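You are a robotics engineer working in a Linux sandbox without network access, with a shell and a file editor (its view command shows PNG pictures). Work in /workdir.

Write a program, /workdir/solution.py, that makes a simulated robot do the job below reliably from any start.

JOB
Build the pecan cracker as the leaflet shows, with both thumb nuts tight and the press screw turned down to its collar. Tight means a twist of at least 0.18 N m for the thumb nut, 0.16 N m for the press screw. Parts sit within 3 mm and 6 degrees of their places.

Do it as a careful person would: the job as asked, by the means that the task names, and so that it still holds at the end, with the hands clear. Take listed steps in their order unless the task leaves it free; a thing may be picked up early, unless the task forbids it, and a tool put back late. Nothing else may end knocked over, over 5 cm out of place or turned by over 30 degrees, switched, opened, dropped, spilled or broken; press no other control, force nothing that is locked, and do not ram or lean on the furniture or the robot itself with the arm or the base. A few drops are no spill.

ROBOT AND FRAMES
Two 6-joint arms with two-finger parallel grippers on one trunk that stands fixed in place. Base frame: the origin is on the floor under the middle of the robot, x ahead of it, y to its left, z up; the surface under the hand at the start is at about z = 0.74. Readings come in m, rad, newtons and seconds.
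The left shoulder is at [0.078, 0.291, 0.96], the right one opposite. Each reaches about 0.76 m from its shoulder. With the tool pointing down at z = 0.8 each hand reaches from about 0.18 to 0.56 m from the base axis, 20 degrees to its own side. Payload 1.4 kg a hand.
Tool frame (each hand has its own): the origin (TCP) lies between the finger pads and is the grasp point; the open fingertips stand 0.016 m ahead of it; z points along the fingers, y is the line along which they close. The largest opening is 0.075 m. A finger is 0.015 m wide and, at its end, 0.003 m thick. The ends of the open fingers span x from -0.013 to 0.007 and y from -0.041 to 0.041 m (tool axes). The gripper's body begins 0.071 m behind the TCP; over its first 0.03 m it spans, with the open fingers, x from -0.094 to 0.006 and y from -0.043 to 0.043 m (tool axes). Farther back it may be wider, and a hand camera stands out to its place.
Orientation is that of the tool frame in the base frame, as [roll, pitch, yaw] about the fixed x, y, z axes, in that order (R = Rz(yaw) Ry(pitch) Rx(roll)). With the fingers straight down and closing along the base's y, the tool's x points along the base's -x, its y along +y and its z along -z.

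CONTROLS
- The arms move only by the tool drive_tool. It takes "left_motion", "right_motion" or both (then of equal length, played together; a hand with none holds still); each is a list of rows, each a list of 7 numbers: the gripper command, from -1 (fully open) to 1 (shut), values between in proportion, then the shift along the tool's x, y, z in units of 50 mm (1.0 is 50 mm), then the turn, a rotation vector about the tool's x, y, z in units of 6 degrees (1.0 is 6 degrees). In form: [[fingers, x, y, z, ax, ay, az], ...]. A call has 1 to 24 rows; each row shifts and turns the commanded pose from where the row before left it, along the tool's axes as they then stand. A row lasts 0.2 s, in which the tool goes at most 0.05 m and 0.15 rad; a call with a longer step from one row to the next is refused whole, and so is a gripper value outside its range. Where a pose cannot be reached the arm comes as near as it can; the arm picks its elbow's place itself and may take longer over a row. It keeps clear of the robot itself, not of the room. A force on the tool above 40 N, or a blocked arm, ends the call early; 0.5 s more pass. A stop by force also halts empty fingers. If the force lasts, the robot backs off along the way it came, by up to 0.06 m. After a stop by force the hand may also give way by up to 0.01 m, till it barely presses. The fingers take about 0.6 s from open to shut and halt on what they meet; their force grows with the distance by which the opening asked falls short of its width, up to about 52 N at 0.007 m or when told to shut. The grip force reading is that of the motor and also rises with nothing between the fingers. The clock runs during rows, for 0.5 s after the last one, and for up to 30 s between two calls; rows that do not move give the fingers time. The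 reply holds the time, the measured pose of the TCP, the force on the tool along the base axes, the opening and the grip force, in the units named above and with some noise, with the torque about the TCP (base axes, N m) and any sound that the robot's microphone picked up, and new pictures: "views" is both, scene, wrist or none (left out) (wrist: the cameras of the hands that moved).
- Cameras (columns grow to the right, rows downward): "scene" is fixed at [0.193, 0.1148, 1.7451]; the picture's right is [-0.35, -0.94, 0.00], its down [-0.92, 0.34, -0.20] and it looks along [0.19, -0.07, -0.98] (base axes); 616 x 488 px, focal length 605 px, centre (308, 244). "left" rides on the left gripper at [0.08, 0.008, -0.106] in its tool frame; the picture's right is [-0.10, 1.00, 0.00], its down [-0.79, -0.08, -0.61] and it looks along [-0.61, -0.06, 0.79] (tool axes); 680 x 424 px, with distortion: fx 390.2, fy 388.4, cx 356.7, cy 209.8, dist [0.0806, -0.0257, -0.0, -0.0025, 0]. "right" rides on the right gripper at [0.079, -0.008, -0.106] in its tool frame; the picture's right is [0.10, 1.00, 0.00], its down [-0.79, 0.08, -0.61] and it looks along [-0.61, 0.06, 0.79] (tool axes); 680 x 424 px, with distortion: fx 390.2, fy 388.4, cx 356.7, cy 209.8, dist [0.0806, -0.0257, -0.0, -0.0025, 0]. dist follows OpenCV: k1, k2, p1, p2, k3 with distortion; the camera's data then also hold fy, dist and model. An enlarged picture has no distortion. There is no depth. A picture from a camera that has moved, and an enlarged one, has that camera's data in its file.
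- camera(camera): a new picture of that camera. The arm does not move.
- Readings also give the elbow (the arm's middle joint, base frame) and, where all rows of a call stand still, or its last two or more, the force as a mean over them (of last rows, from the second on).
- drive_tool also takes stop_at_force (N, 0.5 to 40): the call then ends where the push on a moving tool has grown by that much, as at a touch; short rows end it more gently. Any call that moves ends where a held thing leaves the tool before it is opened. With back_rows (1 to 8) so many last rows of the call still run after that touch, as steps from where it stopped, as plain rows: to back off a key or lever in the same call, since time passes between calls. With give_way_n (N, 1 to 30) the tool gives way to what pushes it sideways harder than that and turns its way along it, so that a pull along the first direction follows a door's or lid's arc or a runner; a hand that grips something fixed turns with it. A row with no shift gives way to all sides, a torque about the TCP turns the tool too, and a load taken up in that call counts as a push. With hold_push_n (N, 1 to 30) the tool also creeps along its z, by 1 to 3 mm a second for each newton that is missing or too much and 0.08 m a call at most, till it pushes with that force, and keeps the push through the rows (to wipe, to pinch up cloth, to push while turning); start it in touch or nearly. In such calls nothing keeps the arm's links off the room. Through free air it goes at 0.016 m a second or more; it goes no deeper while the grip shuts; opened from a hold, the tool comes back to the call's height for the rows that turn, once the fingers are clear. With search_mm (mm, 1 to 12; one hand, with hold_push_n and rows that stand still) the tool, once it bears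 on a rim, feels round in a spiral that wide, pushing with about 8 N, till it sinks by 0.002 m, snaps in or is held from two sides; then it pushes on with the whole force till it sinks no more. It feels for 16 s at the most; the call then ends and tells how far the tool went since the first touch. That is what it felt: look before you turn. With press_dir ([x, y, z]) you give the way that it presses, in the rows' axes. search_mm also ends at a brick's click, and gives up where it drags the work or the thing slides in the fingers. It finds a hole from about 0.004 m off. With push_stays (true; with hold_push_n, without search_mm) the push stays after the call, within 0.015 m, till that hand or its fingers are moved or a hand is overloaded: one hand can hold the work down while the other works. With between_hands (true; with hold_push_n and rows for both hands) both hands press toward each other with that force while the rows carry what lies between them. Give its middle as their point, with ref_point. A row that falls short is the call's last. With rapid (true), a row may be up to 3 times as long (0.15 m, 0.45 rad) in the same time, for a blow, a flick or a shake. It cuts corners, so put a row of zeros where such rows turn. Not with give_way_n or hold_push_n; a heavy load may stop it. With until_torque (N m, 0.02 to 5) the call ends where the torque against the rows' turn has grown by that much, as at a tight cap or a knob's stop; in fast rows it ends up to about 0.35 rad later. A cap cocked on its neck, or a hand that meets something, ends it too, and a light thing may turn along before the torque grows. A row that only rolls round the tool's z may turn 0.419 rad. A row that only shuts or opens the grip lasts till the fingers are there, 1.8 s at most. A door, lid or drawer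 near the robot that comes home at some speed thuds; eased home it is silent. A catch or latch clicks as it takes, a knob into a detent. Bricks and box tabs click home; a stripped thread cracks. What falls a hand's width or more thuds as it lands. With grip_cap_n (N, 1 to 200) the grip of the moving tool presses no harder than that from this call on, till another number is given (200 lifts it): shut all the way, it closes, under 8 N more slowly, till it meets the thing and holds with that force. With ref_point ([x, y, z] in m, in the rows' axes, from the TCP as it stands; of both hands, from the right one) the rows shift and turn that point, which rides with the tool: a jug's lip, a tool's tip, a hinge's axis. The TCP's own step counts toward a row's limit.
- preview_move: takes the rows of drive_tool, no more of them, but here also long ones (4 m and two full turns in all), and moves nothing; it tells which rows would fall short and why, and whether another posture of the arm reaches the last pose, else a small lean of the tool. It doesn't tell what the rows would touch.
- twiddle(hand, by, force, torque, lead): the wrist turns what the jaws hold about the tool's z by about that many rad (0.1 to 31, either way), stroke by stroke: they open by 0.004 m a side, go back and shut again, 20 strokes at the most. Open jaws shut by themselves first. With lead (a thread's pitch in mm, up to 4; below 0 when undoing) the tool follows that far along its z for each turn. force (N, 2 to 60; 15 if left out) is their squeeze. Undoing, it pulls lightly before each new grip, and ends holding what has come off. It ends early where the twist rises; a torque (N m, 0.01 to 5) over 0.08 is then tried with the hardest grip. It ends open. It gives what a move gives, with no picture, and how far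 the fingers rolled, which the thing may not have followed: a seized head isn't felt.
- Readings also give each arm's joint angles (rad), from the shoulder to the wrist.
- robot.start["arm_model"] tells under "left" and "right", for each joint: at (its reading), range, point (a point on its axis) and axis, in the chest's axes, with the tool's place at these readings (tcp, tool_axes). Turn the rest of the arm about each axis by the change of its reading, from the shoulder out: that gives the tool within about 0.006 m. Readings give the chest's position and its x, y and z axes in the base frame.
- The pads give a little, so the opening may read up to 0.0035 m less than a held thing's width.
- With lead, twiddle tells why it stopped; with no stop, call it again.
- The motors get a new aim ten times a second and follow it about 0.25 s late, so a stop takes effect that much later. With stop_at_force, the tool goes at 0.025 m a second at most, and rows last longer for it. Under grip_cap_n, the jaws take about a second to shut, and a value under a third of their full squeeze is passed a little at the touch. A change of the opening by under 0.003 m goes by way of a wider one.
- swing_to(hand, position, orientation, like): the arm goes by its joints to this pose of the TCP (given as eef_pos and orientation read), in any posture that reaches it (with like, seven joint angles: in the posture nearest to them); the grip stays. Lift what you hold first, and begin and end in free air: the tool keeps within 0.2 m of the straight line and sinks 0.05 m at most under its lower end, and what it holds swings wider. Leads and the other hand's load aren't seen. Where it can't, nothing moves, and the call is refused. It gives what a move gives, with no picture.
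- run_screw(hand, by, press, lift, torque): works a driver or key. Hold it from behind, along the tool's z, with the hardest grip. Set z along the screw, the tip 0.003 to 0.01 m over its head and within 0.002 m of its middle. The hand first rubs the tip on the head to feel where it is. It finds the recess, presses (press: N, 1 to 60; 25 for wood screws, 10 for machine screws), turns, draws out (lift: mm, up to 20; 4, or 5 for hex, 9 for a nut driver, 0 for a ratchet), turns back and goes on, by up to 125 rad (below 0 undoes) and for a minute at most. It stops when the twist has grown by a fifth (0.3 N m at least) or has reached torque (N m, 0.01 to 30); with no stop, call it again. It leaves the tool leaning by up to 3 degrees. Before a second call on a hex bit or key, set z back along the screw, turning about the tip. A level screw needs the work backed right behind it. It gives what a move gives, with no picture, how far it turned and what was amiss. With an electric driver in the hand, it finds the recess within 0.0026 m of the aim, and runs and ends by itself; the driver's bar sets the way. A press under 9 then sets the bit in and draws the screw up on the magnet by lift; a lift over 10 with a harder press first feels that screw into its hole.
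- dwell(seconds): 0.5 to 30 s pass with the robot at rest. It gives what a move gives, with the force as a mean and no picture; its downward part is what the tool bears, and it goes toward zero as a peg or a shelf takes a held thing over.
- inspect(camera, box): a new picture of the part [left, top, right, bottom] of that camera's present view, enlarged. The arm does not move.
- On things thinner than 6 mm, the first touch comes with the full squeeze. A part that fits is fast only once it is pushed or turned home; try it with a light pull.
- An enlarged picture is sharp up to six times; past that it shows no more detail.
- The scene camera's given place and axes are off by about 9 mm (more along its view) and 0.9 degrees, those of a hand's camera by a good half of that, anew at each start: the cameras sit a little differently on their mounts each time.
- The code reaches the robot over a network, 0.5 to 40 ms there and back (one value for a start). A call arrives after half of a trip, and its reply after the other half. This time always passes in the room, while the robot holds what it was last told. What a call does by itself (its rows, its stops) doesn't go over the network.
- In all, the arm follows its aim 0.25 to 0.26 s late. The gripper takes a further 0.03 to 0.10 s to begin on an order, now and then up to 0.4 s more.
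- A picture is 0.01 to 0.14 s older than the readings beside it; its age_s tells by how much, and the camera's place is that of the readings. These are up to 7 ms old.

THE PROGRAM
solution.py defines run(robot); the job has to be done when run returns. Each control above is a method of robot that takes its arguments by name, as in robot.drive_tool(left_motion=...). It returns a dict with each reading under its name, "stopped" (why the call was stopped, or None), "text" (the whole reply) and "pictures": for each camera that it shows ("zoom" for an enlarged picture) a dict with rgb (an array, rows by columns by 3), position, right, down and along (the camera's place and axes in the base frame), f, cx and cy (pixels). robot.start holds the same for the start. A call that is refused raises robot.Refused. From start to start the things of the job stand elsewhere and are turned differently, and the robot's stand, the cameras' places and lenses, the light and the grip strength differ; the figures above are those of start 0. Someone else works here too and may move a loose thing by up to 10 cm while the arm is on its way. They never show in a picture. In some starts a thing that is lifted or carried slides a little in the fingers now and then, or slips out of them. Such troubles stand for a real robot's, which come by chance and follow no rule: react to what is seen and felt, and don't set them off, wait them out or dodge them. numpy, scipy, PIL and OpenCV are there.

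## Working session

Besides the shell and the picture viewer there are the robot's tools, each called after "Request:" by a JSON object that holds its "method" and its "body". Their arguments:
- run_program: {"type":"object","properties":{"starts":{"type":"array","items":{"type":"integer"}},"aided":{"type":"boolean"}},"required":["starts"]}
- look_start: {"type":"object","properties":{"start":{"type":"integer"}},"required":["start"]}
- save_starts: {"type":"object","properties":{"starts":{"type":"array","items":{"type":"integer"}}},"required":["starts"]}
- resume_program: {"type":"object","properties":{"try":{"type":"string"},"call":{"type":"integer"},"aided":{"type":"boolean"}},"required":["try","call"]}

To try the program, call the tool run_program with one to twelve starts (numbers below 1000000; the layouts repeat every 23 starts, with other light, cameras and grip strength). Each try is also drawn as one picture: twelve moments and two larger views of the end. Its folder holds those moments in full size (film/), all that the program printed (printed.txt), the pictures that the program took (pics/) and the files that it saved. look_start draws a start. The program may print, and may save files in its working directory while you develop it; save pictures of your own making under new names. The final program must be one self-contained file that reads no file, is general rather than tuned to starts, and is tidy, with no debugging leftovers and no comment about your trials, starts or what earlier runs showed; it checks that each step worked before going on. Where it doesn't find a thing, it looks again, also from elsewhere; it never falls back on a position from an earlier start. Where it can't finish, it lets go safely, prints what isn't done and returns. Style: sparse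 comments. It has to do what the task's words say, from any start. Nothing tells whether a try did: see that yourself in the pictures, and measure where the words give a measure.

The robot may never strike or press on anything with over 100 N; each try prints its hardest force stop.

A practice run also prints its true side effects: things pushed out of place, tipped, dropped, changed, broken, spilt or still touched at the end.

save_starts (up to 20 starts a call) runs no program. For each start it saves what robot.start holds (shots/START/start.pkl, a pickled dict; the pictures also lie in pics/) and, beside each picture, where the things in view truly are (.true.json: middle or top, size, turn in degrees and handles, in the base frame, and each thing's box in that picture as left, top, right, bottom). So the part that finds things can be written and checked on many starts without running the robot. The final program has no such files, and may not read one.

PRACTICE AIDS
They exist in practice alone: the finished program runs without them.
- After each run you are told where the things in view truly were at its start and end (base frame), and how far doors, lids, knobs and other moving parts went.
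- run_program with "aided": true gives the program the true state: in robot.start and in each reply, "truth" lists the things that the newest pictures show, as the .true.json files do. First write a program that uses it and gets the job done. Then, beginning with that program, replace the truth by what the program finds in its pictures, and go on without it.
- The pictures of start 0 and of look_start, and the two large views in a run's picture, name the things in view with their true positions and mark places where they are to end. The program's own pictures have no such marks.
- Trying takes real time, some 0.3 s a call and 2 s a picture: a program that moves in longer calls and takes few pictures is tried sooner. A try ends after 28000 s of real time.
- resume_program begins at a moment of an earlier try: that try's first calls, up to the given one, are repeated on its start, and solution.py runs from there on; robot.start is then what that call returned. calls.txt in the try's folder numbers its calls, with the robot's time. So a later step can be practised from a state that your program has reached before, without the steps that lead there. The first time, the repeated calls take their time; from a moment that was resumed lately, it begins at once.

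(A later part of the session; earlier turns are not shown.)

```bash
cd /workdir/dev && sed -n 1,300p b_view.py
```

```text
# ---------------------------------------------------------------- pictures

RED, WARM, YELLOW, LIGHT, ANY = range(5)


def tints(rgb):
    """Three hues that do not change in shadow, and the brightness."""
    r, g, b = rgb[..., 0], rgb[..., 1], rgb[..., 2]
    total = r + g + b + 15
    return np.stack([(r - g) / total, (r - b) / total, (g - b) / total, 0.25 * np.log(total)], -1)


def disc(n):
    return cv2.getStructuringElement(cv2.MORPH_ELLIPSE, (n, n))


def grow(mask, n):
    return cv2.dilate(mask.astype(np.uint8), disc(n)) > 0


def closed(mask, n):
    return ~grow(~grow(mask, n), n)


def opened(mask, n):
    return grow(~grow(~mask, n), n)


class View:
    """One picture with its lens; `stated` is the camera's pose as the robot reads it."""

    def __init__(self, picture):
        self.img = picture['rgb'].astype(np.float32)
        self.h, self.w = self.img.shape[:2]
        self.f = np.array([picture['f'], picture.get('fy', picture['f'])])
        self.c = np.array([picture['cx'], picture['cy']]) - 0.5
        self.dist = np.array(picture.get('dist', np.zeros(5)), float)
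        u, _, v = np.linalg.svd(np.array([picture['right'], picture['down'], picture['along']]).T)
        self.stated = rigid(u @ v, picture['position'])
        self.blockers = []

    def project(self, X):
        X = np.asarray(X, float)
        z = np.maximum(X[..., 2], 1e-3)
        x, y = X[..., 0] / z, X[..., 1] / z
        k1, k2, p1, p2, _ = self.dist
        r = np.minimum(x * x + y * y, 1.8)
        k = 1 + k1 * r + k2 * r * r
        return np.stack([x * k + 2 * p1 * x * y + p2 * (r + 2 * x * x),
                         y * k + p1 * (r + 2 * y * y) + 2 * p2 * x * y], -1) * self.f + self.c

    def rays(self, uv):
        uv = np.asarray(uv, float)
        X = np.concatenate([(uv - self.c) / self.f, np.ones(uv.shape[:-1] + (1,))], -1)
        for _ in range(6):
            X[..., :2] += (uv - self.project(X)) / self.f
        return X

    def inside(self, uv, border=3):
        return np.all((uv >= border) & (uv <= np.array([self.w, self.h]) - 1 - border), -1)

    def grid(self, corner=(0, 0), size=None, step=1):
        w, h = (self.w, self.h) if size is None else size
        return np.stack(np.meshgrid(np.arange(0, w, step), np.arange(0, h, step)), -1) + corner

    def hidden(self, grid, pad, depth=1.0):
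        """The pixels of a grid that are covered by blockers nearer than a depth."""
        coarse = grid[::4, ::4] + 1.5
        X, mask = depth * self.rays(coarse).reshape(-1, 3), np.zeros(coarse.shape[:2], np.uint8)
        for shape, pose in self.blockers:
            for solid in shape.solids:
                mask |= crosses(apply(inv(pose), X), inv(pose)[:3, 3], solid, pad).reshape(mask.shape)
        return cv2.resize(mask, grid.shape[1::-1], interpolation=cv2.INTER_NEAREST) > 0

    def sample(self, uv, img=None):
        uv = uv.astype(np.float32)
        return cv2.remap(self.img if img is None else img, uv[..., 0], uv[..., 1],
                         cv2.INTER_LINEAR, borderMode=cv2.BORDER_REPLICATE)


# ---------------------------------------------------------------- shapes of the parts

def arc(centre, r, n, start=0.0, end=2 * np.pi):
    a = start + (end - start) * (np.arange(n) + 0.5) / n
    out = np.c_[np.cos(a), np.sin(a), np.zeros(n)]
    return np.asarray(centre) + np.reshape(r, (-1, 1)) * out, out


def segment(a, b, n):
    return np.asarray(a) + np.outer((np.arange(n) + 0.5) / n, np.subtract(b, a))


class Outline:
    """Points on the edges that a shape shows to an eye, with the colour step to expect outward."""

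    def __init__(self, eye, fine):
        self.eye, self.fine, self.rows = eye, fine, []

    def add(self, X, out, along, kind, sign, weight=1.0, side=0):
        X = np.asarray(X, float)
        out = np.broadcast_to(out, X.shape)
        facing = np.sum((self.eye - X) * out, 1) - 0.005
        rows = np.c_[X, out, np.broadcast_to(along, X.shape), np.tile([kind, sign, weight], (len(X), 1))]
        self.rows.append(rows[side * facing >= 0])

    def level(self, X, out, kind, sign, weight=1.0, side=0):
        """A level edge; `side` keeps only its near (1) or its far half (-1), as it is for an eye above it."""
        self.add(X, out, np.cross(UP, out), kind, sign, weight, side * np.sign(self.eye[2] - X[:, 2]))

    def ring(self, centre, r, n, *how, **more):
        self.level(*arc(centre, r, n), *how, **more)

    def lobed(self, r, swell, lobes, ends, n, *how):
        """The silhouette of an upright prism with a wavy rim; its two ends have a height and a rounding."""
        a = 2 * np.pi * (np.arange(n) + 0.5) / n
        r, slope = r + swell * np.cos(lobes * a), -lobes * swell * np.sin(lobes * a)
        X, radial = arc(np.zeros(3), r, n)
        out = radial * r[:, None] - np.cross(UP, radial) * slope[:, None]
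        out /= norm(out, axis=1, keepdims=True)
        for (z, rounding), end in zip(ends, (-1, 1)):
            sight = (self.eye - X - z * UP) / norm(self.eye - X - z * UP, axis=1, keepdims=True)
            facing, side = np.sum(sight * out, 1), -end * np.sign(self.eye[2] - z)
            clear = (side * facing > -0.03) & (side * np.sum(sight * radial, 1) > -0.03)
            tangent = np.arctan2(np.abs(facing), np.abs(sight[:, 2]))[:, None]
            rim = X + z * UP + rounding * (radial * (np.cos(tangent) - 1) - end * UP * (1 - np.sin(tangent)))
            self.level(rim[clear], out[clear], *how)
        if norm(self.eye[:2]) > abs(self.eye[2]):
            (z0, a), (z1, b) = ends
            across = (X - self.eye) @ np.cross(UP, self.eye) / ((X - self.eye)[:, :2] @ self.eye[:2])
            for k in (across.argmin(), across.argmax()):
                self.add(segment(X[k] + (z0 + a) * UP, X[k] + (z1 - b) * UP, n // 8), radial[k], UP, *how)

    def flanks(self, centre, r, z0, z1, n, *how):
        d = self.eye[:2] - centre[:2]
        if norm(d) > 2 * r:
            for s in (-1, 1):
                out = rz(math.atan2(d[1], d[0]) + s * math.acos(r / norm(d)))[:, 0]
                foot = np.r_[centre[:2], 0] + r * out
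                self.add(segment(foot + z0 * UP, foot + z1 * UP, n), out, UP, *how)

    def rectangle(self, a, b, corner, z, n, *how, **more):
        for s in (-1, 1):
            self.level(segment([corner - a, s * b, z], [a - corner, s * b, z], n), [0, s, 0], *how, **more)
            self.level(segment([s * a, corner - b, z], [s * a, b - corner, z], max(6, int(n * b / a))),
                       [s, 0, 0], *how, **more)
        for k, (sx, sy) in enumerate([(1, 1), (-1, 1), (-1, -1), (1, -1)] if corner else []):
            self.level(*arc([sx * (a - corner), sy * (b - corner), z], corner, 6, k * np.pi / 2, (k + 1) * np.pi / 2),
                       *how, **more)


def box(a, b, z0, z1, x=0.0):
    return np.array([[1, 0, 0, x + a], [-1, 0, 0, a - x], [0, 1, 0, b], [0, -1, 0, b], [0, 0, 1, z1], [0, 0, -1, -z0]]), None


def can(r, z0, z1, x=0.0):
    return np.array([[0, 0, 1, z1], [0, 0, -1, -z0]]), (x, r)


def crosses(X, eye, solid, pad):
    """Which lines from X to the eye pass through a solid: half spaces, and for a can an upright tube."""
    planes, tube = solid
    d = eye - X
    rate = d @ planes[:, :3].T
    t = (planes[:, 3] + pad - X @ planes[:, :3].T) / np.where(np.abs(rate) < 1e-9, 1e-9, rate)
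    t0, t1 = np.where(rate <= -1e-9, t, 0).max(1).clip(0), np.where(rate > -1e-9, t, 1).min(1).clip(None, 1)
    if tube is None:
        return t1 > t0
    o = X[:, :2] - [tube[0], 0]
    t = np.clip(-np.sum(o * d[:, :2], 1) / (np.sum(d[:, :2] ** 2, 1) + 1e-12), t0, t1)
    return (t1 > t0) & (norm(o + t[:, None] * d[:, :2], axis=1) < tube[1] + pad)


def distance(X, solid):
    """About how far points lie outside a solid."""
    planes, tube = solid
    out = X @ planes[:, :3].T - planes[:, 3]
    if tube is not None:
        out = np.c_[out, np.hypot(X[:, 0] - tube[0], X[:, 1]) - tube[1]]
    return norm(out.clip(0), axis=1) + out.max(1).clip(None, 0)


@functools.lru_cache(None)
def corners(shape):
    points = []
    for planes, tube in shape.solids:
        for z in (planes[-2, 3], -planes[-1, 3]):
            points += (list(arc([tube[0], 0, z], tube[1], 16)[0]) if tube else
                       list(itertools.product(np.linspace(planes[0, 3], -planes[1, 3], 7), planes[2:4, 3] * [1, -1], [z])))
    return np.array(points)


def lowest(shape, pose):
    return apply(pose, corners(shape))[:, 2].min()


def highest(shape, pose):
    return apply(pose, corners(shape))[:, 2].max()


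def waist(shape, pose):
    return apply(pose, shape.WAIST * UP)


def resting(shape, R, spot):
    """The pose with axes R in which a part rests on a level, with its waist over a spot."""
    T = rigid(R, spot - R @ UP * shape.WAIST)
    return shift(z=spot[2] - lowest(shape, T)) @ T


class Fingers:
    """The gripper as its own camera sees it, in the tool's frame."""
    END = 0.016

    def __init__(self, width):
        self.solids = [box(0.05, 0.046, -0.1, -0.059, -0.043)]
        for s in (-1, 1):
            plate = [[1, 0, 0, 0.0065], [0, -s, 0, -width / 2],
                     [0, 0.95 * s, 0.3, 0.95 * width / 2 + 0.0085], [0, 0, -1, 0.06]]
            self.solids += [(np.array(plate + [[0, 0, 1, self.END], [-0.69, 0, 0.72, 0.0165]]), None),
                            (np.array(plate + [[0, 0, 1, -0.005], [-0.47, 0, 0.88, 0.007]]), None)]

    @staticmethod
    def tips(width):
        return np.array([[0.006, s * (width / 2 + 0.0017), 0.0155] for s in (-1, 1)])


class Base:
    name, radius, height, period, TURNS = 'base', 0.1, 0.117, np.pi, (1, 1)
    WAIST, PLATE, POST, SHOULDER, STEP = 0.016, 0.018, 0.06, 0.0905, 0.1065
    solids = [box(0.09, 0.04, 0, 0.016)] + [
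        solid for x in (-POST, POST) for solid in (can(0.0075, 0.018, 0.0905, x), can(0.004, 0.09, 0.1165, x))]

    @staticmethod
    def outline(o):
        o.rectangle(0.0945, 0.0435, 0.016, 0.0161, 36, RED, -1, side=-1)
        for x in (-Base.POST, Base.POST):
            c = np.array([x, 0, 0])
            o.ring(c + Base.SHOULDER * UP, 0.0074, 24, WARM, 1)
            o.flanks(c, 0.0038, 0.107, 0.115, 6, WARM, 1)
            o.ring(c + Base.height * UP, 0.003, 14, WARM, 1, side=-1)
            if o.fine:
                o.flanks(c, 0.0074, 0.025, 0.087, 12, ANY, 0, 0.5)
                o.ring(c + 0.0182 * UP, 0.0074, 14, ANY, 0, 0.5, side=1)
        if o.fine:
            o.ring(0.025 * UP, 0.021, 48, LIGHT, -1, 0.7)
            o.ring(0.025 * UP, 0.0159, 40, LIGHT, 1, 0.7)


# For each loose part: WAIST is the height of its middle and HOLD that of the fingertips on it; WIDTH and OPEN are
# gripper openings; TOUCH, REST and HOME are its heights over the table when it first meets the cracker, when it has
# slid on and when it is home. LIES are the tilts in which it may come to rest, each with a number of directions;
# on the cracker it may also lean.
LEANS = [(30, 8), (150, 8)]


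class Cup:
    name, radius, height, period, TURNS = 'anvil cup', 0.014, 0.026, 0, (1, 1)
    WAIST, HOLD, WIDTH, OPEN = 0.013, 0.014, 0.027, 0.046
    TOUCH, REST, HOME, LEAD = 0.025, 0.018, 0.018, 0
    LIES = [(0, 1), (90, 12), (180, 1)]
    solids = [can(0.014, 0, 0.0255)]

    @staticmethod
    def outline(o):
        rounding = 0.0009 * (1 - math.tan(math.atan2(norm(o.eye[:2]), abs(o.eye[2])) / 2)) + 0.00003
        o.ring((0.026 - rounding) * UP, 0.014, 48, YELLOW, -1, side=-1)
        o.ring(rounding * UP, 0.014, 48, YELLOW, -1, side=1)
        o.flanks(np.zeros(3), 0.014, 0.002, 0.024, 12, YELLOW, -1)
        if o.fine:
            o.ring(0.026 * UP, 0.0111, 48, ANY, 0)


class Bridge:
    name, radius, height, period, TURNS = 'bridge', 0.078, 0.024, np.pi, (1, 1)
    WAIST, HOLD, WIDTH, OPEN = 0.012, 0.0175, 0.0283, 0.046
    TOUCH, REST, HOME, LEAD = 0.1165, 0.0905, 0.0905, 0
    BAR, LIES = 0.016, [(0, 11), (90, 18), (180, 11)]
    solids = [box(0.077, 0.015, 0, BAR), can(0.014, BAR, 0.024)]

    @staticmethod
    def outline(o):
        o.rectangle(0.077, 0.01485, 0, Bridge.BAR, 36, RED, -1, side=-1)
        o.rectangle(0.077, 0.01485, 0, 0.0003, 36, RED, -1, 0.5, side=1)
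        o.ring(0.0241 * UP, 0.0146, 36, YELLOW, -1, side=-1)
        for x in (-Base.POST, Base.POST):
            o.ring([x, 0, Bridge.BAR], 0.0047, 20, LIGHT, 1)
        if o.eye[2] < 0:
            for x, r in ((-Base.POST, 0.0047), (0, 0.0075), (Base.POST, 0.0047)):
                o.ring([x, 0, 0], r, 20, ANY, 0)
        if o.fine:
            o.rectangle(0.077, 0.01485, 0, Bridge.BAR, 36, ANY, 0, 0.7, side=1)
            o.ring(0.0241 * UP, 0.0146, 36, ANY, 0, side=1)
            o.ring(0.0241 * UP, 0.008, 28, ANY, 0, 0.7)


class Bush:
    solids = Bridge.solids[1:]
```

```bash
cd /workdir/dev && sed -n 300,600p b_view.py; sed -n 245,305p e_job.py
```

```text
class Post:
    """Where the base is gripped to draw it over the table."""
    name, WAIST, HOLD, WIDTH, OPEN = 'post', 0.055, 0.05, 0.015, 0.044


class Nut:
    name, radius, height, period, TURNS = 'thumb nut', 0.014, 0.017, np.pi / 12, (1, 5)
    WAIST, HOLD, WIDTH, OPEN = 0.01, 0.004, 0.0265, 0.046
    TOUCH, REST, HOME, LEAD = 0.117, 0.1135, 0.1065, 0.00125
    LIES = [(0, 1), (90, 12), (180, 1)]
    solids = [can(0.0132, 0.0038, 0.016), can(0.009, 0, 0.0038)]

    @staticmethod
    def outline(o):
        o.lobed(0.01365, 0.00035, 24, [(0.0038, 0), (0.0161, 0)], 144, YELLOW, -1)
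        o.ring(0.017 * UP, 0.00435, 28, ANY, 0, 0.5)
        if o.eye[2] < 0.5 * norm(o.eye[:2]):
            o.ring(np.zeros(3), 0.009, 48, ANY, 0)
            o.ring(np.zeros(3), 0.0053, 28, ANY, 0)
            o.ring(0.0038 * UP, 0.0124, 48, ANY, 0, 0.5)
            o.flanks(np.zeros(3), 0.009, 0.0003, 0.0035, 4, ANY, 0)
        if o.fine:
            o.ring(0.017 * UP, 0.0124, 48, ANY, 0, 0.5)


class Screw:
    name, radius, height, period, TURNS = 'press screw', 0.0235, 0.075, np.pi / 3, (3, 6)
    WAIST, HOLD, WIDTH, OPEN = 0.065, 0.058, 0.045, 0.072
    TOUCH, REST, HOME, LEAD = 0.1155, 0.089, 0.0795, 0.0015
    COLLAR, LIES = 0.036, [(0, 1), (74, 12), (87, 12), (180, 1)]
    solids = [can(0.0205, 0.058, 0.072), can(0.011, COLLAR, 0.058), can(0.005, 0, COLLAR)]

    @staticmethod
    def outline(o):
        o.lobed(0.022, 0.00147, 6, [(0.0577, 0.0012), (0.0741, 0.0039)], 96, LIGHT, 1)
        if o.fine:
            o.flanks(np.zeros(3), 0.0049, 0.002, 0.026, 12, ANY, 0, 0.7)
            o.ring(0.0017 * UP, 0.0049, 16, ANY, 0, 0.5, side=1)
            for z in (Screw.COLLAR, 0.0402):
                o.ring(z * UP, 0.0108, 32, ANY, 0, 0.5, side=1)


class Block:
    """A wooden block that is only in the way; it is known by the hole in its top."""
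    name, radius, height = 'block', 0.05, 0.04
    WAIST, CORNERS = height, 0.012
    solids = [can(0.036 + CORNERS, 0, height)]


class Edges:
    """The edge points of a shape that an eye sees past some blockers, all in the shape's frame."""

    def __init__(self, shape, eye, fine, blockers=()):
        outline = Outline(eye, fine)
        shape.outline(outline)
        r = np.vstack(outline.rows)
        for other, pose, pad in [(shape, np.eye(4), -0.0005)] + [(*blocker, 0.001) for blocker in blockers]:
            back = inv(pose)
            for solid in other.solids:
                r = r[~crosses(apply(back, r[:, :3]), apply(back, eye), solid, pad)]
        self.X, self.out, self.along = r[:, :3], r[:, 3:6], r[:, 6:9]
        self.kind, self.sign, self.weight = r[:, 9].astype(int), r[:, 10], r[:, 11]

    def in_picture(self, view, M):
        P, R = apply(M, self.X), M[:3, :3]
        uv = view.project(P)
        t = view.project(P + 1e-4 * self.along @ R.T) - uv
        t /= norm(t, axis=1, keepdims=True) + 1e-12
        n = np.c_[t[:, 1], -t[:, 0]]
        n *= np.sign(np.sum(n * (view.project(P + 1e-4 * self.out @ R.T) - uv), 1))[:, None]
        return uv, n, t, view.inside(uv) & (P[:, 2] > 0.02)

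    def seek(self, view, uv, n, t, reach):
        """How far along each normal the picture's edge lies, and how strong it is."""
        step = max(0.5, reach / 14)
        k, g = int(np.ceil(reach / step)), max(1, round(1 / step))
        s = np.arange(-k - g, k + g + 1) * step
        line = uv[:, None] + s[None, :, None] * n[:, None]
        c = sum(view.sample(line + a * t[:, None]) for a in (-1.5, 0, 1.5)) / 3
        F, s, i = tints(c), s[g:-g], np.arange(len(uv))
        sharp = norm(c[:, 2 * g:] - c[:, :-2 * g], axis=2) / (c.sum(2).mean(1, keepdims=True) + 15)
        signed = (F[:, 2 * g:] - F[:, :-2 * g])[i, :, np.minimum(self.kind, LIGHT)] * self.sign[:, None]
        v = np.where((self.kind == ANY)[:, None], sharp, signed)
        peak = np.zeros(v.shape, bool)
        peak[:, 1:-1] = (v[:, 1:-1] >= v[:, :-2]) & (v[:, 1:-1] > v[:, 2:])
        j = np.clip(np.argmax(np.where(peak, v * np.exp(-(s / reach) ** 2), 0), 1), 1, len(s) - 2)
        a, b, c = v[i, j - 1], v[i, j], v[i, j + 1]
        off = s[j] + step * np.clip(0.5 * (a - c) / np.minimum(a - 2 * b + c, -1e-9), -0.5, 0.5)
        return off, np.where(peak[i, j], b, 0)


class Fit:
    """Lays a shape's edges on a picture. M is its pose in the camera's frame."""

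    def __init__(self, view, M, shape, spread, reaches, prior=None):
        self.spread, self.prior = spread, M if prior is None else prior
        stiff = np.diag(1 / np.square(spread))
        for reach in reaches:
            near = [(other, inv(M) @ pose) for other, pose in view.blockers]
            edges = Edges(shape, inv(M)[:3, 3], reach <= 3, near)
            if len(edges.X) < 6:
                self.M, self.score, self.seen, self.info = M, 0.0, 0, np.zeros((6, 6))
                return
            uv, n, t, ok = edges.in_picture(view, M)
            off, strength = edges.seek(view, uv, n, t, reach)
            found, target = ok & (strength > 0.012), uv + off[:, None] * n
            trust, c = found * edges.weight * np.clip(strength / 0.04, 0, 1), max(0.5, reach / 4)
            for power in (1, 1, 2, 2):
                P = apply(M, edges.X)
                uv = view.project(P)
                miss = np.sum((target - uv) * n, 1)
                pull = np.stack([np.sum((view.project(P + 1e-5 * a) - uv) * n, 1) / 1e-5 for a in M[:3, :3].T], 1)
                J = np.c_[pull, np.cross(edges.X, pull)]
                w = trust / (1 + (miss / c) ** 2) ** power / (2 * c) ** 2
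                self.info = J.T @ (J * w[:, None])
                M = M @ twist(np.linalg.solve(self.info + stiff, J.T @ (w * miss) - stiff @ untwist(inv(self.prior) @ M)))
        hit = found & (np.abs(miss) < max(1, 0.00025 * view.f[0] / norm(M[:3, 3])))
        self.M, self.seen = M, int(ok.sum())
        self.score = hit.sum() / max(self.seen, 1)

    def merit(self):
        """The score, lessened where few edge points show."""
        return self.score * min(self.seen / 45, 1)

    def evidence(self):
        """Edge points that are there, less those that are missing."""
        return self.seen * (2 * self.score - 1)


def slide(view, M, shape, span, blur):
    """Slides a shape over the picture to where its edges fit best."""
    edges = Edges(shape, inv(M)[:3, 3], False)
    uv, n, _, _ = edges.in_picture(view, M)
    steps, margin = np.arange(-span, span + 1, blur), span + 3 * blur
    corner, end = np.clip([uv.min(0) - margin, uv.max(0) + margin], 0, [view.w - 8, view.h - 8]).astype(int)
    grid = view.grid(corner, end - corner + 8)
    F, clear = cv2.GaussianBlur(tints(view.sample(grid)), (0, 0), blur), ~view.hidden(grid, 0, M[2, 3])[..., None]
    slopes = [np.pad(cv2.Sobel(F, -1, *d, scale=blur / 8) * clear, ((1, 1), (1, 1), (0, 0))) for d in ((1, 0), (0, 1))]
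    moves = np.stack(np.meshgrid(steps, steps), -1).reshape(-1, 1, 2)
    at = np.clip(np.round(uv).astype(int) - corner + moves + 1, 0, end - corner + 9)
    gx, gy = (g[at[..., 1], at[..., 0], np.minimum(edges.kind, LIGHT)] for g in slopes)
    score = np.clip((gx * n[:, 0] + gy * n[:, 1]) * edges.sign, 0, 0.04) @ edges.weight
    a, b = view.rays(uv.mean(0) + [(0, 0), moves[np.argmax(score), 0]])
    return rigid(rot(np.cross(a, b) / norm(a) / norm(b))) @ M


def match(view, shape, M, spread, reaches, span=0.0, prior=None, turns=1):
    """The best fit of one shape; with a span (in m) it is first slid over its level."""
    spread, fits = np.r_[spread[:5], spread[5] if shape.period else 0.001], []
    for k in range(turns):
        turn = rigid(rz(shape.period * k / turns))
        start = M @ turn
        if span:
            centre = apply(start, shape.height / 2 * UP)
            pixels = int(np.clip(span * view.f[0] / centre[2], 8, 90))
            slid = apply(slide(view, start, shape, pixels, 2 + pixels // 50), shape.height / 2 * UP)
            start = shift(*slid * (centre @ view.stated[2, :3]) / (slid @ view.stated[2, :3]) - centre) @ start
        fits.append(Fit(view, start, shape, spread, reaches, None if prior is None else prior @ turn))
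    return max(fits, key=Fit.merit)


def refine(zoom, rough):
    """The best close fit, given some rough ones. A middling one is tried again from beside it."""
    best = {}
    for x, y in ((0, 0), (0, 1), (0, -1), (1, 0), (-1, 0)):
        for shape, fit in rough:
            start = shift(0.003 * x, 0.003 * y) @ fit.M
            fit = match(zoom, shape, start, fit.spread, (12, 8, 5, 3, 3), 0, fit.prior, shape.TURNS[1])
            best[shape] = max(fit, best.get(shape, fit), key=Fit.evidence)
        shape = max(best, key=lambda s: best[s].merit())
        if not 0.25 < best[shape].score < 0.75:
            break
    return shape, best[shape]


def in_line(eye, point, z):
    return eye + (point - eye) * (z - eye[2]) / (point[2] - eye[2])


def lies(shape, kinds, eye, point, yaw, level):
    """The poses in which a part may rest on a level so that an eye sees its waist in line with a point."""
    for tilt, ways in kinds:
        for way in yaw + np.arange(ways) * 2 * np.pi / ways:
            pose = resting(shape, rz(way) @ rot([rad(tilt), 0, 0]), level * UP)
            yield shift(*in_line(eye, point, waist(shape, pose)[2]) - waist(shape, pose)) @ pose


def blobs(mask, wood, seen, share=0.55):
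    """The pixels of each patch of a mask that has wood for most of its surroundings."""
    count, labels, stats, _ = cv2.connectedComponentsWithStats(mask.astype(np.uint8))
    for k in range(1, count):
        x, y, w, h, area = stats[k]
        if area >= 10:
            n = 2 * int(np.clip(0.15 * math.sqrt(area), 2, 10)) + 1
            left, top = max(x - 2 * n, 0), max(y - 2 * n, 0)
            at = slice(top, y + h + 2 * n), slice(left, x + w + 2 * n)
            patch = labels[at] == k
            around = grow(patch, 2 * n + 1) & ~grow(patch, n) & seen[at]
            if np.sum(around & wood[at]) > share * around.sum():
                yield np.argwhere(patch)[:, ::-1] + [left, top]


class Colours:
    """Sorts a picture's pixels by how they differ from the table's wood."""

    def __init__(self, view, camera, table):
        self.view, self.camera, self.table = view, camera, table
        F, self.seen = tints(cv2.GaussianBlur(view.img, (0, 0), 0.7)), ~view.hidden(view.grid(), 0.003)
        X = self.ground(view.grid(step=4), 0)
        near = (np.abs(X[..., 0] - 0.42) < 0.22) & (np.abs(X[..., 1] - 0.1) < 0.4)
        sample = F[::4, ::4][near & self.seen[::4, ::4] & (F[::4, ::4, YELLOW] > 0.05) & (F[::4, ::4, LIGHT] > 1.35)]
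        if len(sample) < 100:
            sample, self.seen = F[0], np.zeros_like(self.seen)
        usual = np.median(sample, 0)
        red, _, yellow, light = np.moveaxis(F - usual, -1, 0)
        grey = F[..., WARM] < 0.6 * usual[WARM]
        self.paint = (red > 0.11) & (yellow < 0.01) & self.seen
        glint = (red < -0.035) & (light > 0.03) & (F[..., YELLOW] > 0.05)
        self.brass = ((yellow > 0.075) & (light > -0.3) | glint) & self.seen
        self.dark = (light < -0.08) & grey & self.seen
        self.pit = (light < cv2.medianBlur((100 + 100 * light).astype(np.uint8), 41) / 100 - 1.14) & self.seen
        self.pale = (light > -0.08) & (F[..., WARM] < 0.4 * usual[WARM]) & self.seen
        self.wood = ~grey & (light > -0.25) & ~self.paint & self.seen

    def ground(self, uv, z):
        rays, eye = self.view.rays(uv) @ self.camera[:3, :3].T, self.camera[:3, 3]
        return eye + rays * ((self.table + z - eye[2]) / np.minimum(rays[..., 2:], -0.05))

    def at(self, mask, X):
        """The mask's values at points of the room."""
        P = apply(inv(self.camera), X)
        uv = self.view.project(P)
        u, v = np.moveaxis(np.clip(uv, 0, [self.view.w - 1, self.view.h - 1]).astype(int), -1, 0)
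        return mask[v, u] & self.view.inside(uv) & (P[..., 2] > 0.05)

    def sized(self, uv, z):
        """The foot and the radius of a round thing that shows these pixels at a height."""
        place = self.ground(uv.mean(0), z)
        P = apply(inv(self.camera), place)
        return place - z * UP, math.sqrt(len(uv) / np.pi * P[2] / norm(P)) * P[2] / self.view.f[0]

    def suspects(self, strays=()):
        """Where the picture has the colours of a part: the shapes that it may be, and a first guess of the pose.
        Strays may also lie on the cracker."""
        found, brass = [], closed(self.brass, 5)
        for uv in blobs(closed(self.paint | self.brass, 9), self.wood, self.seen):
            if self.sized(uv, 0.016)[1] > 0.022 and self.paint[uv[:, 1], uv[:, 0]].mean() > 0.4:
                middle, sides, angle = cv2.minAreaRect(self.ground(uv[::3], 0.016)[:, :2].astype(np.float32))
                yaw = rad(angle) + np.pi / 2 * (sides[1] > sides[0])
                found.append(([Base] if min(sides) > 0.065 else [Bridge], rigid(rz(yaw), (*middle, self.table))))
                brass[uv[:, 1], uv[:, 0]] &= min(sides) > 0.05
        plain = self.wood & ~grow(self.paint | self.brass | self.dark & ~self.pit, 5)
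        for mask, shapes, z, least, most in (
                (brass, [Cup, Nut] + [Bridge] * (Bridge in strays), 0.011, 0.0095, 0.022),
                (opened(closed(self.dark, 5), 7), [Screw], 0.066, 0.012, 0.03),
                (self.pit, [Block], 0.04, 0.0038, 0.0068)):
            around, share, length = (plain, 0.95, 0.85) if Block in shapes else (self.wood, 0.55, 1.25)
            if set(shapes) & set(strays):
                around, least, most = self.wood | self.paint, 0.75 * least, 1.6 * most
            for uv in blobs(mask, around, self.seen, share):
                place, radius = self.sized(uv, z)
                if least < radius < most and norm(uv - uv.mean(0), axis=1).max() < length * math.sqrt(len(uv)):
                    found.append((shapes, shift(*place)))
        return [(shapes, T) for shapes, T in found if 0.16 < T[0, 3] < 0.78 and abs(T[1, 3]) < 0.58]


def fingertips(views, expected):
    """The pixels of the fingertips, from pictures with different backgrounds."""
    img, tips = np.percentile([v.img[..., 0] for v in views], 75, axis=0).astype(np.float32), []
    for u, v in expected.astype(int):
        window = img[v - 50:v + 70, u - 60:u + 60]
        dark = cv2.morphologyEx((window < 0.55 * np.percentile(window, 80)).astype(np.uint8), cv2.MORPH_OPEN, disc(3))
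        labels = cv2.connectedComponents(dark)[1]
        ys, xs = np.nonzero(labels == 1 + np.argmax(np.bincount(labels[-10:].ravel(), minlength=2)[1:]))
        if not len(ys):
            return None
        x, y = int(xs[ys < ys.min() + 3].mean() + u - 60), int(ys.min() + v - 50)
        patch = cv2.resize(cv2.getRectSubPix(img, (25, 21), (x, y + 2)), None, fx=8, fy=8, interpolation=cv2.INTER_CUBIC)
        ys, xs = np.nonzero(patch <= (np.median(patch[:40]) + np.percentile(patch, 3)) / 2)
        tips.append([(xs[ys < ys.min() + 24].mean() + 0.5) / 8 - 12.5 + x, ys.min() / 8 - 8.5 + y])
    return np.array(tips)

    def __init__(self, robot):
        super().__init__(robot)
        self.planner, self.grip = Planner(self), None

    def confirm(self, arm, thing, heading):
        """Looks at a loose thing and its surroundings from above; it may have been moved."""
        room = self.room
        self.overlook(arm, thing.middle, heading, thing)
        room.loose.remove(thing)
        view = arm.view(room.cracker())
        shapes = [Cup, Nut] if thing.shape in (Cup, Nut) and room.missing(Cup) else [thing.shape]
        seen = self.identify(arm, view, shapes, thing.pose, 0.01 + thing.error, room.strays)
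        if seen:
            room.enter(seen)
        self.survey(arm, view)
        return seen if seen in room.all(thing.shape) else None

    def fetch(self, shape, goal):
        """Takes a part in a grip that can bring it to `goal`, if need be after moving and righting it.
        Returns the grip, or None if the part is there already."""
        self.grip, moves = None, 0
        for _ in range(8):
            for arm in self.arms:
                if arm.holds:
                    self.set_aside(arm)
            if not self.seek(lambda: self.room.known(shape)) and not self.room.all(shape):
                raise Lost(f'the {shape.name} was not found')
            thing = min(self.room.all(shape), key=lambda t: (not t.sure, norm(t.pose[:2, 3] - goal[:2, 3])))
            grips = self.planner.grips(thing, goal, shape.LEAD) if thing.stands else self.planner.rightings(thing)
            grip = min(grips, key=lambda g: g.cost, default=None)
            arm = grip.arm if grip else min(self.arms, key=lambda a: norm(a.shoulder - thing.pose[:2, 3]))
            thing = self.confirm(arm, thing, grip.take if grip else bearing(arm, thing.pose[:3, 3]))
            if thing and thing.stands and norm(gap(thing.pose, goal)[:3] * [1, 1, 0.5]) < 0.003 and (
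                    shape is not Bridge or abs(wrap(yaw_of(inv(goal) @ thing.pose), np.pi)) < 0.04):
                return self.room.loose.remove(thing)
            grip = thing and thing.stands and self.planner.carrying(thing, goal, shape.LEAD)
            if grip and (grip.pitch < Planner.STEEP or not shape.LEAD or shape in self.room.upset):
                self.pick(thing, grip)
                self.grip = grip
                return grip
            moves += bool(thing and thing.stands)
            if moves > 1:
                break
            if thing:
                self.pick(thing, self.planner.righting(thing))
        raise Lost(f'no grip on the {shape.name} leads to its place')

    def pick(self, thing, grip):
        arm, shape = grip.arm, thing.shape

        def tool(up):
            flats = wrap(grip.take - yaw_of(thing.pose), shape.period) if shape is Screw and thing.stands else 0
            return shift(z=up) @ grip_pose(shape, thing.pose, grip.take - flats, grip.pitch)

        def hidden(T):
            return self.room.hides(arm, T, thing.middle, thing)

        def look(span):
            seen = self.identify(arm, arm.view(self.room.around(arm, thing)), [shape], thing.pose, span)
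            if seen:
```

```bash
cd /workdir/dev && cat d_plan.py
```

```text
# ---------------------------------------------------------------- the room and the choice of grips

@dataclass(eq=False)
class Thing:
    shape: type
    pose: np.ndarray
    eye: Eye = None
    sure: bool = True

    @property
    def error(self):
        return self.eye.ERROR

    @property
    def middle(self):
        return waist(self.shape, self.pose)

    @property
    def stands(self):
        return tilt_of(self.pose) < 0.1


class Trunk:
    """The robot's own deck and shoulder, about the point under a shoulder."""
    solids = [box(0.25, 0.8, 0.7, 0.858, -0.145), can(0.06, 0.86, 1.0)]


def hand_balls(width):
    """Balls (x, y, z, radius) that cover the hand and its camera, in the tool's frame."""
    balls = [(0.087, 0, -0.114, 0.017)] + [(-0.044, 0, z, 0.034) for z in (-0.12, -0.16, -0.2)]
    for z, front in ((0.016, -0.007), (0.005, -0.018), (-0.01, -0.035), (-0.025, -0.06), (-0.04, -0.085),
                     (-0.057, -0.094), (-0.09, -0.094)):
        outer = width / 2 + min(0.009 - 0.316 * z, 0.028)
        across = np.linspace(0, outer, 5) if z == -0.057 else (width / 2, outer)
        along = np.linspace(front, 0.0065, 2 + int(-front / 0.012))
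        balls += [(x, s * y, z, 0) for x in along for y in across for s in (-1, 1)]
    return np.array(balls)


class Room:
    """What stands where. Fitted parts are kept in the base's frame, loose things in the room's."""
    XS, YS = np.arange(0.46, 0.8, 0.01), np.arange(-0.5, 0.6, 0.01)

    def __init__(self, belief):
        self.belief, self.loose, self.fitted, self.has_base = belief, [], [], False
        self.upset = set()
        self.bare = self.pale = np.zeros((len(self.YS), len(self.XS)), bool)
        self.wall = np.full(len(self.YS), 2.0)

    @property
    def strays(self):
        """The shapes that may have fallen, and so may lie anywhere and anyhow."""
        return {shape for shape in self.upset if self.missing(shape)}

    def parts(self, without=None):
        return [(t.shape, self.belief.base() @ t.pose) for t in self.fitted if t is not without]

    def cracker(self, without=None):
        return [] if without is Base else [(Base, self.belief.base())] * self.has_base + self.parts(without)

    def standing(self, without=None):
        return self.cracker(without) + [(t.shape, t.pose) for t in self.loose if t is not without]

    def around(self, arm, without=None):
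        return self.standing(without) + [(Trunk, shift(*arm.shoulder))]

    def hides(self, arm, T, point, without=None):
        """Whether something stands between a point and the camera of a hand at T."""
        lens = apply(T, arm.mount[:3, 3])
        return any(crosses(apply(inv(pose), [point + 0.25 * (lens - point)]), apply(inv(pose), lens), solid, 0.01)[0]
                   for shape, pose in self.around(arm, without) for solid in shape.solids)

    def top(self):
        return max([self.belief.table + Base.height] + [highest(*thing) for thing in self.standing()])

    def all(self, shape):
        return [t for t in self.loose if t.shape is shape]

    def seated(self, shape, x):
        return next((t for t in self.fitted if t.shape is shape and abs(t.pose[0, 3] - x) < 0.01), None)

    def missing(self, shape):
        return (2 if shape is Nut else 1) - sum(t.shape is shape for t in self.fitted) - (shape is Base and self.has_base)

    def known(self, shape):
        return sum(t.sure for t in self.all(shape))

    def mimics(self, thing, point):
        """Whether a sighting is just that of a fitted part at a point, taken for something else."""
        return (norm(in_line(thing.eye.camera()[:3, 3], thing.middle, point[2]) - point) < 0.014
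                and not (thing.sure and thing.middle[2] > point[2] + 0.008))

    def enter(self, thing):
        """Notes a thing, in place of what was thought to be there and of its own older sightings."""
        def apart(other):
            return norm(other.middle[:2] - thing.middle[:2])
        if any(self.mimics(thing, apply(pose, (shape.height - 0.005) * UP)) for shape, pose in self.parts()):
            return
        if thing.sure or self.known(thing.shape) < self.missing(thing.shape):
            self.loose = [t for t in self.loose if apart(t) > 0.015 + t.error or t.sure > thing.sure]
            same = self.all(thing.shape)
            if same and len(same) >= self.missing(thing.shape):
                self.loose.remove(min(same, key=lambda t: (t.sure, apart(t))))
            self.loose.append(thing)

    def explains(self, shapes, guess, eye):
        """Whether a suspect is just a thing that is known as well or better, a piece of one, or print on the leaflet."""
        lens, point = eye.camera()[:3, 3], waist(shapes[0], guess)
        for t in self.loose:
            apart = norm(in_line(lens, point, t.middle[2]) - t.middle)
            if t.sure and t.shape in shapes and t.error <= eye.ERROR and apart < 0.6 * t.shape.radius + eye.ERROR / 2:
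                return True
            if t.sure and t.shape is Bridge and Nut in shapes and apart < 0.02:
                return True
        if self.strays & set(shapes) and point[0] > np.interp(point[1], self.YS, self.wall) + 0.02:
            return True
        return self.has_base and self.off_base(point) < 0 and (shapes == [Bridge] or not self.strays & set(shapes))

    def off_base(self, points, base=None):
        """How far some points keep from the base's plate, seen from above."""
        points = apply(inv(self.belief.base() if base is None else base), np.atleast_2d(points))
        return distance(points * [1, 1, 0] + 0.008 * UP, Base.solids[0]).min()

    def margins(self, base):
        return np.array([self.off_base(apply(t.pose, corners(t.shape)), base) for t in self.loose])

    def guesses(self, shape, lens, point, yaw):
        """The poses that a stray may have if it is seen in line with a point."""
        table = self.belief.table
        near = [z for z in {Base.PLATE, shape.REST} if self.off_base(in_line(lens, point, table + z + shape.WAIST)) < 0.03]
        return [(shape, pose) for z in (0, *near)
                for pose in lies(shape, shape.LIES + LEANS * (z > 0), lens, point, yaw, table + z)]

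    def note_ground(self, colours):
        """Far table that shows paper and never wood lies behind the foot of the leaflet."""
        cells = np.stack(np.broadcast_arrays(self.XS, self.YS[:, None], colours.table), -1)
        self.bare, self.pale = self.bare | colours.at(colours.wood, cells), self.pale | colours.at(colours.pale, cells)
        covered = grow(opened(self.pale & ~self.bare, 3), 3)
        self.wall = np.where(covered.any(1), self.XS[covered.argmax(1)], 2.0)

    def nearness(self, arm, X, radii=0, without=None):
        """A cost for how near some balls come to anything; infinite where they would touch."""
        cost = 0.0
        for shape, pose in self.around(arm, without):
            if shape is Trunk or norm(pose[:2, 3] - X[:, :2].mean(0)) < 0.2 + shape.radius:
                P = apply(inv(pose), X)
                for solid in shape.solids:
                    free = np.min(distance(P, solid) - radii)
                    if free < (-Block.CORNERS if shape is Block else 0.001):
                        return np.inf
                    cost += (0.018 / (max(free, 0) + 0.005)) ** 2 - 3000 * min(free, 0)
        return cost + min(max(self.overreach(X, radii) + 0.02, 0) / 0.012, 3) ** 2

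    def overreach(self, X, radii):
        """How far some balls reach past the leaflet's face."""
        return np.max(X[:, 0] + radii - np.interp(X[:, 1], self.YS, self.wall) - 0.36 * (X[:, 2] - self.belief.table))

    def crowding(self, arm, q, T, balls, without=None):
        """A cost for a pose of the hand and of the wrist's motor. The table is no higher than the thing to be taken."""
        tool, axes, points = arm.chain.frames(q)
        motor = apply(inv(tool), points[4] + np.outer([0, 0.045], axes[4]))
        balls = np.vstack([balls, np.c_[motor, [0.037] * 2]])
        X = apply(T, balls[:, :3])
        level = min(self.belief.table, lowest(without.shape, without.pose) if without in self.loose else np.inf)
        if np.min(X[:, 2] - balls[:, 3] + 0.05 * balls[:, 2]) < level + 0.002:
            return np.inf
        return self.nearness(arm, X, balls[:, 3], without) + 2.0 * self.hides(arm, T, T[:3, 3], without)

    def lets_pass(self, arm, T, balls):
        """Whether a hand at T is clear of all that is known, and above what may have been overlooked."""
        q, X = arm.solve(T), apply(T, balls[:, :3])
        unseen = Block.height if self.known(Screw) or arm.holds is Screw else Screw.height
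        return (q is not None and np.min(X[:, 2] - balls[:, 3]) > self.belief.table + unseen - 0.005
                and self.overreach(X, balls[:, 3]) < 0 and self.crowding(arm, q, T, balls) < np.inf)

    def free_spots(self):
        """Places on the table where a part can be put down; first those that are roomy and between the arms."""
        def merit(spot):
            gaps = [norm(spot[:2] - pose[:2, 3]) - shape.radius for shape, pose in self.standing()]
            return min([0.11, *gaps]) - 0.2 * abs(spot[1])
        spots = [np.array([x, y, self.belief.table]) for x in (0.3, 0.34, 0.38, 0.42) for y in np.arange(-0.18, 0.33, 0.04)]
        return sorted(spots, key=merit, reverse=True)


def bearing(arm, point):
    return math.atan2(point[1] - arm.shoulder[1], point[0] - arm.shoulder[0])


def rolls(shape, pose):
    """Whether a part can only be righted by rolling it over, in a shallow grip."""
    return shape is Bridge and tilt_of(pose) > 0.6


def grip_pose(shape, pose, heading, pitch):
    """The tool's pose when it holds a part."""
    R, point = hand_axes(heading, pitch), waist(shape, pose)
    low = max(-(R @ [x, 0, 0.007])[2] for x in (-0.007, 0.0065))
    point[2] = max(point[2], low + (pose[2, 3] + shape.HOLD if tilt_of(pose) < 0.3 else lowest(shape, pose) + 0.004))
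    if rolls(shape, pose):
        point[2] = low + highest(shape, pose) - 0.007
    return rigid(R, point - R @ [0, 0, 0.009])


def raised(arm, T, z, reach=np.inf):
    """T lifted to a height and drawn in to a reach, leaning as little as need be."""
    way, out = bearing(arm, T[:3, 3]), min(norm(T[:2, 3] - arm.shoulder), reach)
    place = np.r_[arm.shoulder + out * rz(way)[:2, 0], max(z, T[2, 3])]
    for lean in sorted(np.arange(-0.6, 0.9, 0.05), key=abs):
        U = rigid(rot(-lean * rz(way)[:, 1]) @ T[:3, :3], place)
        if arm.solve(U) is not None:
            return U
    raise Trouble(f'the {arm.side} arm cannot rise there')


def looking(arm, point, R, height):
    """A pose with the given axes whose camera, `height` over a point, sees it below the fingertips."""
    ray = R @ arm.lens()[:3, :3] @ [0, -0.26, 1]
    return rigid(R, point + ray * height / min(ray[2], -0.35) - R @ arm.lens()[:3, 3])


@dataclass(eq=False)
class Grip:
    cost: float
    arm: Arm
    pitch: float
    take: float
    put: float
    sweep: float = 0.0


class Planner:
    """Chooses the arm and the hand's pitch and headings, for carrying a part and for turning it."""
    STEP, STEEP = rad([10, 30])
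    EASY = 0.5
    PITCHES = rad([14, 7, 0, -8, 21, 28, 35, 41])

    def __init__(self, scout):
        self.scout, self.arms, self.room = scout, scout.arms, scout.room

    def cost(self, arm, thing, pose, heading, pitch, balls, slide=0.0):
        return self.unease(arm, grip_pose(thing.shape, pose, heading, pitch), balls, thing, slide)

    def unease(self, arm, T, balls, thing=None, slide=0.0):
        """A cost for a pose of the hand, which also needs reach to spare above it."""
        q, above = arm.solve(T, 0.1), arm.solve(shift(z=0.035 + slide) @ T, 0.06)
        if q is None or above is None:
            return np.inf
        spare = np.r_[q - arm.chain.limits[:, 0], arm.chain.limits[:, 1] - q].min()
        return (self.room.crowding(arm, q, T, balls, thing) + (0.12 / spare) ** 2 + (0.35 / (above[2] - Arm.STRAIGHT)) ** 2
                + 0.15 * wrap(heading_of(T) - bearing(arm, T[:3, 3])) ** 2)

    def lean(self, pitch):
        off = pitch - self.PITCHES[0]
        return 4 * off ** 2 + 60 * max(off, 0) ** 4

    def round(self, arm, pose):
        return bearing(arm, pose[:3, 3]) + self.STEP * np.arange(-11, 12)

    def sweeps(self, arm, thing, pose, pitch, slide=0.0):
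        """The arcs over which the hand can turn a threaded part: cost, first heading and angle.
        A steep hand strays from a long arc."""
        balls, headings = hand_balls(thing.shape.OPEN - 0.006), self.round(arm, pose)
        costs = np.array([self.cost(arm, thing, pose, h, pitch, balls, slide) for h in headings])
        return [(costs[i - n:i + 1].max() + 3 * (18 / n - 1), headings[i], n * self.STEP)
                for n in (6, 9, 12, 15, 18)[:2 if pitch > self.STEEP else 5] for i in range(n, len(headings))]

    def reachable(self, arm, shape, pose, pitch, *headings):
        self.scout.make_way(arm)
        poses = [grip_pose(shape, pose, h, pitch) for h in headings]
        return arm.passes([arm.solve(T) for T in (raised(arm, poses[0], self.room.top() + 0.05), *poses)])

    def best(self, grips, tests):
        """The cheapest grip that the robot's own check lets pass."""
        verdicts = {}
        for grip in sorted((g for g in grips if g.cost < np.inf), key=lambda g: g.cost):
            for k, (shape, pose, headings) in enumerate(tests(grip)):
                key = k, grip.arm.side, grip.pitch, headings
                if key not in verdicts:
                    verdicts[key] = self.reachable(grip.arm, shape, pose, grip.pitch, *headings)
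                if not verdicts[key]:
                    break
            else:
                return grip
            if len(verdicts) > 40:
                break
        return None

    def grips(self, thing, goal, threads):
        shape, grips, slide = thing.shape, [], thing.shape.TOUCH - thing.shape.REST - 0.005
        wide, narrow = hand_balls(shape.OPEN), hand_balls(shape.WIDTH + 0.01)
        for arm, pitch in itertools.product(self.arms, self.PITCHES):
            headings = self.round(arm, thing.pose)
            if shape is Screw:
                headings = yaw_of(thing.pose) + shape.period * np.arange(6)
            takes = [(self.cost(arm, thing, thing.pose, h, pitch, wide) + self.lean(pitch), h) for h in headings]
            takes = [take for take in takes if take[0] < np.inf]
            if shape is Bridge:
                for (cost, h), flip in itertools.product(takes, (0, np.pi)):
                    put = h - yaw_of(thing.pose) + yaw_of(goal) + flip
                    cost += self.cost(arm, thing, goal, put, pitch, narrow, slide) + 1.5 * math.cos(put - yaw_of(goal)) ** 2
                    grips.append(Grip(cost, arm, pitch, h, put))
            elif takes:
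                puts = self.sweeps(arm, thing, goal, pitch, slide) if threads else [
                    (self.cost(arm, thing, goal, h, pitch, narrow, slide), h, 0) for h in self.round(arm, goal)]
                grips += [Grip(a + b, arm, pitch, take, put, sweep)
                          for a, take in sorted(takes)[:6] for b, put, sweep in sorted(puts)[:8]]
        return [grip for grip in grips if grip.cost < np.inf]

    def carrying(self, thing, goal, threads):
        return self.best(self.grips(thing, goal, threads),
                         lambda g: [(thing.shape, thing.pose, (g.take,)), (thing.shape, goal, (g.put, g.put - g.sweep))])

    def rightings(self, thing):
        """Grips on a fallen part; good ones let the hand swing it far toward upright."""
        shape, pose, tilt, grips = thing.shape, thing.pose, tilt_of(thing.pose), []
        rolled, balls = rolls(shape, pose), hand_balls(shape.OPEN)
        least, most = rad([-48, 62] if shape is Screw and tilt < 2 else [-32, 48])
        for arm, pitch in itertools.product(self.arms, rad(np.arange(-32, 49, 8))):
            for heading in self.round(arm, pose):
                ahead, across = rz(heading)[:, :2].T
                skew = abs(across @ pose[:3, 0 if rolled else 2])
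                swing = pitch - least if ahead @ pose[:3, 2] < 0 else most - pitch
                if skew < 0.35:
                    cost = self.cost(arm, thing, pose, heading, pitch, balls) + (skew / 0.1) ** 2 + pitch ** 2
                    cost += 4 * pitch ** 2 if rolled else 15 * max(tilt - swing, 0)
                    grips.append(Grip(cost, arm, pitch, heading, heading))
        return [grip for grip in grips if grip.cost < np.inf]

    def righting(self, thing):
        grip = self.best(self.rightings(thing), lambda g: [(thing.shape, thing.pose, (g.take,))])
        if not grip:
            raise Trouble(f'the {thing.shape.name} is out of reach')
        return grip

    def place_aside(self, arm):
        """A pose on a free spot for the held part, as near upright as the hand can bring it."""
        shape, tool, balls = arm.holds, arm.pose(), hand_balls(arm.width + 0.008)
        held, spots = tool @ arm.hold, self.room.free_spots()[:5]
        axis = held[:3, 0] if rolls(shape, held) else tool[:3, 1]
        turns = sorted((rot(a * axis) @ held[:3, :3] for a in rad(np.arange(-100, 101, 5))), key=tilt_of)
        turns[0] = rot(np.cross(turns[0][:, 2], UP)) @ turns[0] if tilt_of(turns[0]) < 0.35 else turns[0]
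        for R in turns:
            if shape is Screw and 0.02 < tilt_of(R) < 1.2:
                continue
            places = [resting(shape, rz(a) @ R, spot) for spot in spots for a in rad(np.arange(0, 360, 20))]
            costs = [self.unease(arm, place @ inv(arm.hold), balls) for place in places]
            costs = [cost + 3 * self.room.nearness(arm, apply(place, corners(shape))) if cost < np.inf else cost
                     for cost, place in zip(costs, places)]
            if min(costs) < np.inf:
                return places[np.argmin(costs)]
        raise Trouble(f'there is no room to put the {shape.name} down')

    def turning(self, thing, pose):
        grips = [Grip(cost + self.lean(pitch) + 0.5 * arm.parked, arm, pitch, first, first, sweep)
                 for arm, pitch in itertools.product(self.arms, self.PITCHES)
                 for cost, first, sweep in self.sweeps(arm, thing, pose, pitch)
                 if thing.shape is not Screw or abs(wrap(sweep, Screw.period)) < 0.01]
        return self.best(grips, lambda g: [(thing.shape, pose, (g.put, g.put - g.sweep))])

    def stretch(self, base):
        """How far the nearer arm has to reach for the farthest seat."""
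        return max(min(norm(apply(base, [x, 0, 0])[:2] - arm.shoulder) for arm in self.arms)
                   for x in (-Base.POST, 0, Base.POST))

    def hauls(self, base, x):
        """The free ways along which a post can draw the base, which sways and swings round behind it; with costs."""
        least, axis = np.minimum(self.room.margins(base) - 0.006, 0.02), base[:3, 0] * np.sign(x)
        for skew in rad(np.arange(-90, 91, 10)):
            for length in np.arange(1, 17) / 100:
                way, sway = length * rz(skew) @ axis, math.copysign(min(1.5 * length, 0.12), skew)
                swing = skew - 2 * math.atan(math.tan(skew / 2) * math.exp(-length / (2 * Base.POST)))
                ends = [shift(*way) @ spun(base, apply(base, [x, 0, 0]), a) for a in (-sway, swing + sway)]
                if any(np.any(self.room.margins(end) < least) for end in ends):
                    break
                stretch = np.mean([self.stretch(end) for end in ends])
                if stretch < self.stretch(base) - 0.02:
                    yield 100 * max(stretch - self.EASY, 0) + 15 * length + 3 * (length > 0.055) + 2 * skew ** 2, way

    def hauling(self):
        """A grip on a post, that post's place on the base and the way to draw it; None if there is none."""
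        base, balls, plans = self.room.belief.base(), hand_balls(Post.OPEN), {}
        for arm in self.arms:
            x = min(-Base.POST, Base.POST, key=lambda x: norm(apply(base, [x, 0, 0])[:2] - arm.shoulder))
            post = base @ shift(x)
            for cost, way in sorted(self.hauls(base, x), key=lambda haul: haul[0])[:12]:
                for pitch, turn in itertools.product(self.PITCHES, (0, -0.5, 0.5)):
                    heading = math.atan2(-way[1], -way[0]) + turn
                    T = grip_pose(Post, post, heading, pitch)
                    more = self.unease(arm, T, balls) + self.lean(pitch) + 8 * turn ** 2
                    more += sum(self.unease(arm, shift(*s * way) @ T, balls, Base) for s in (0.5, 1))
                    plans[Grip(cost + more / 3, arm, pitch, heading, heading)] = x, way
        grip = self.best(plans, lambda g: [(Post, base @ shift(plans[g][0]), (g.take,))])
        return grip and (grip, *plans[grip])
```

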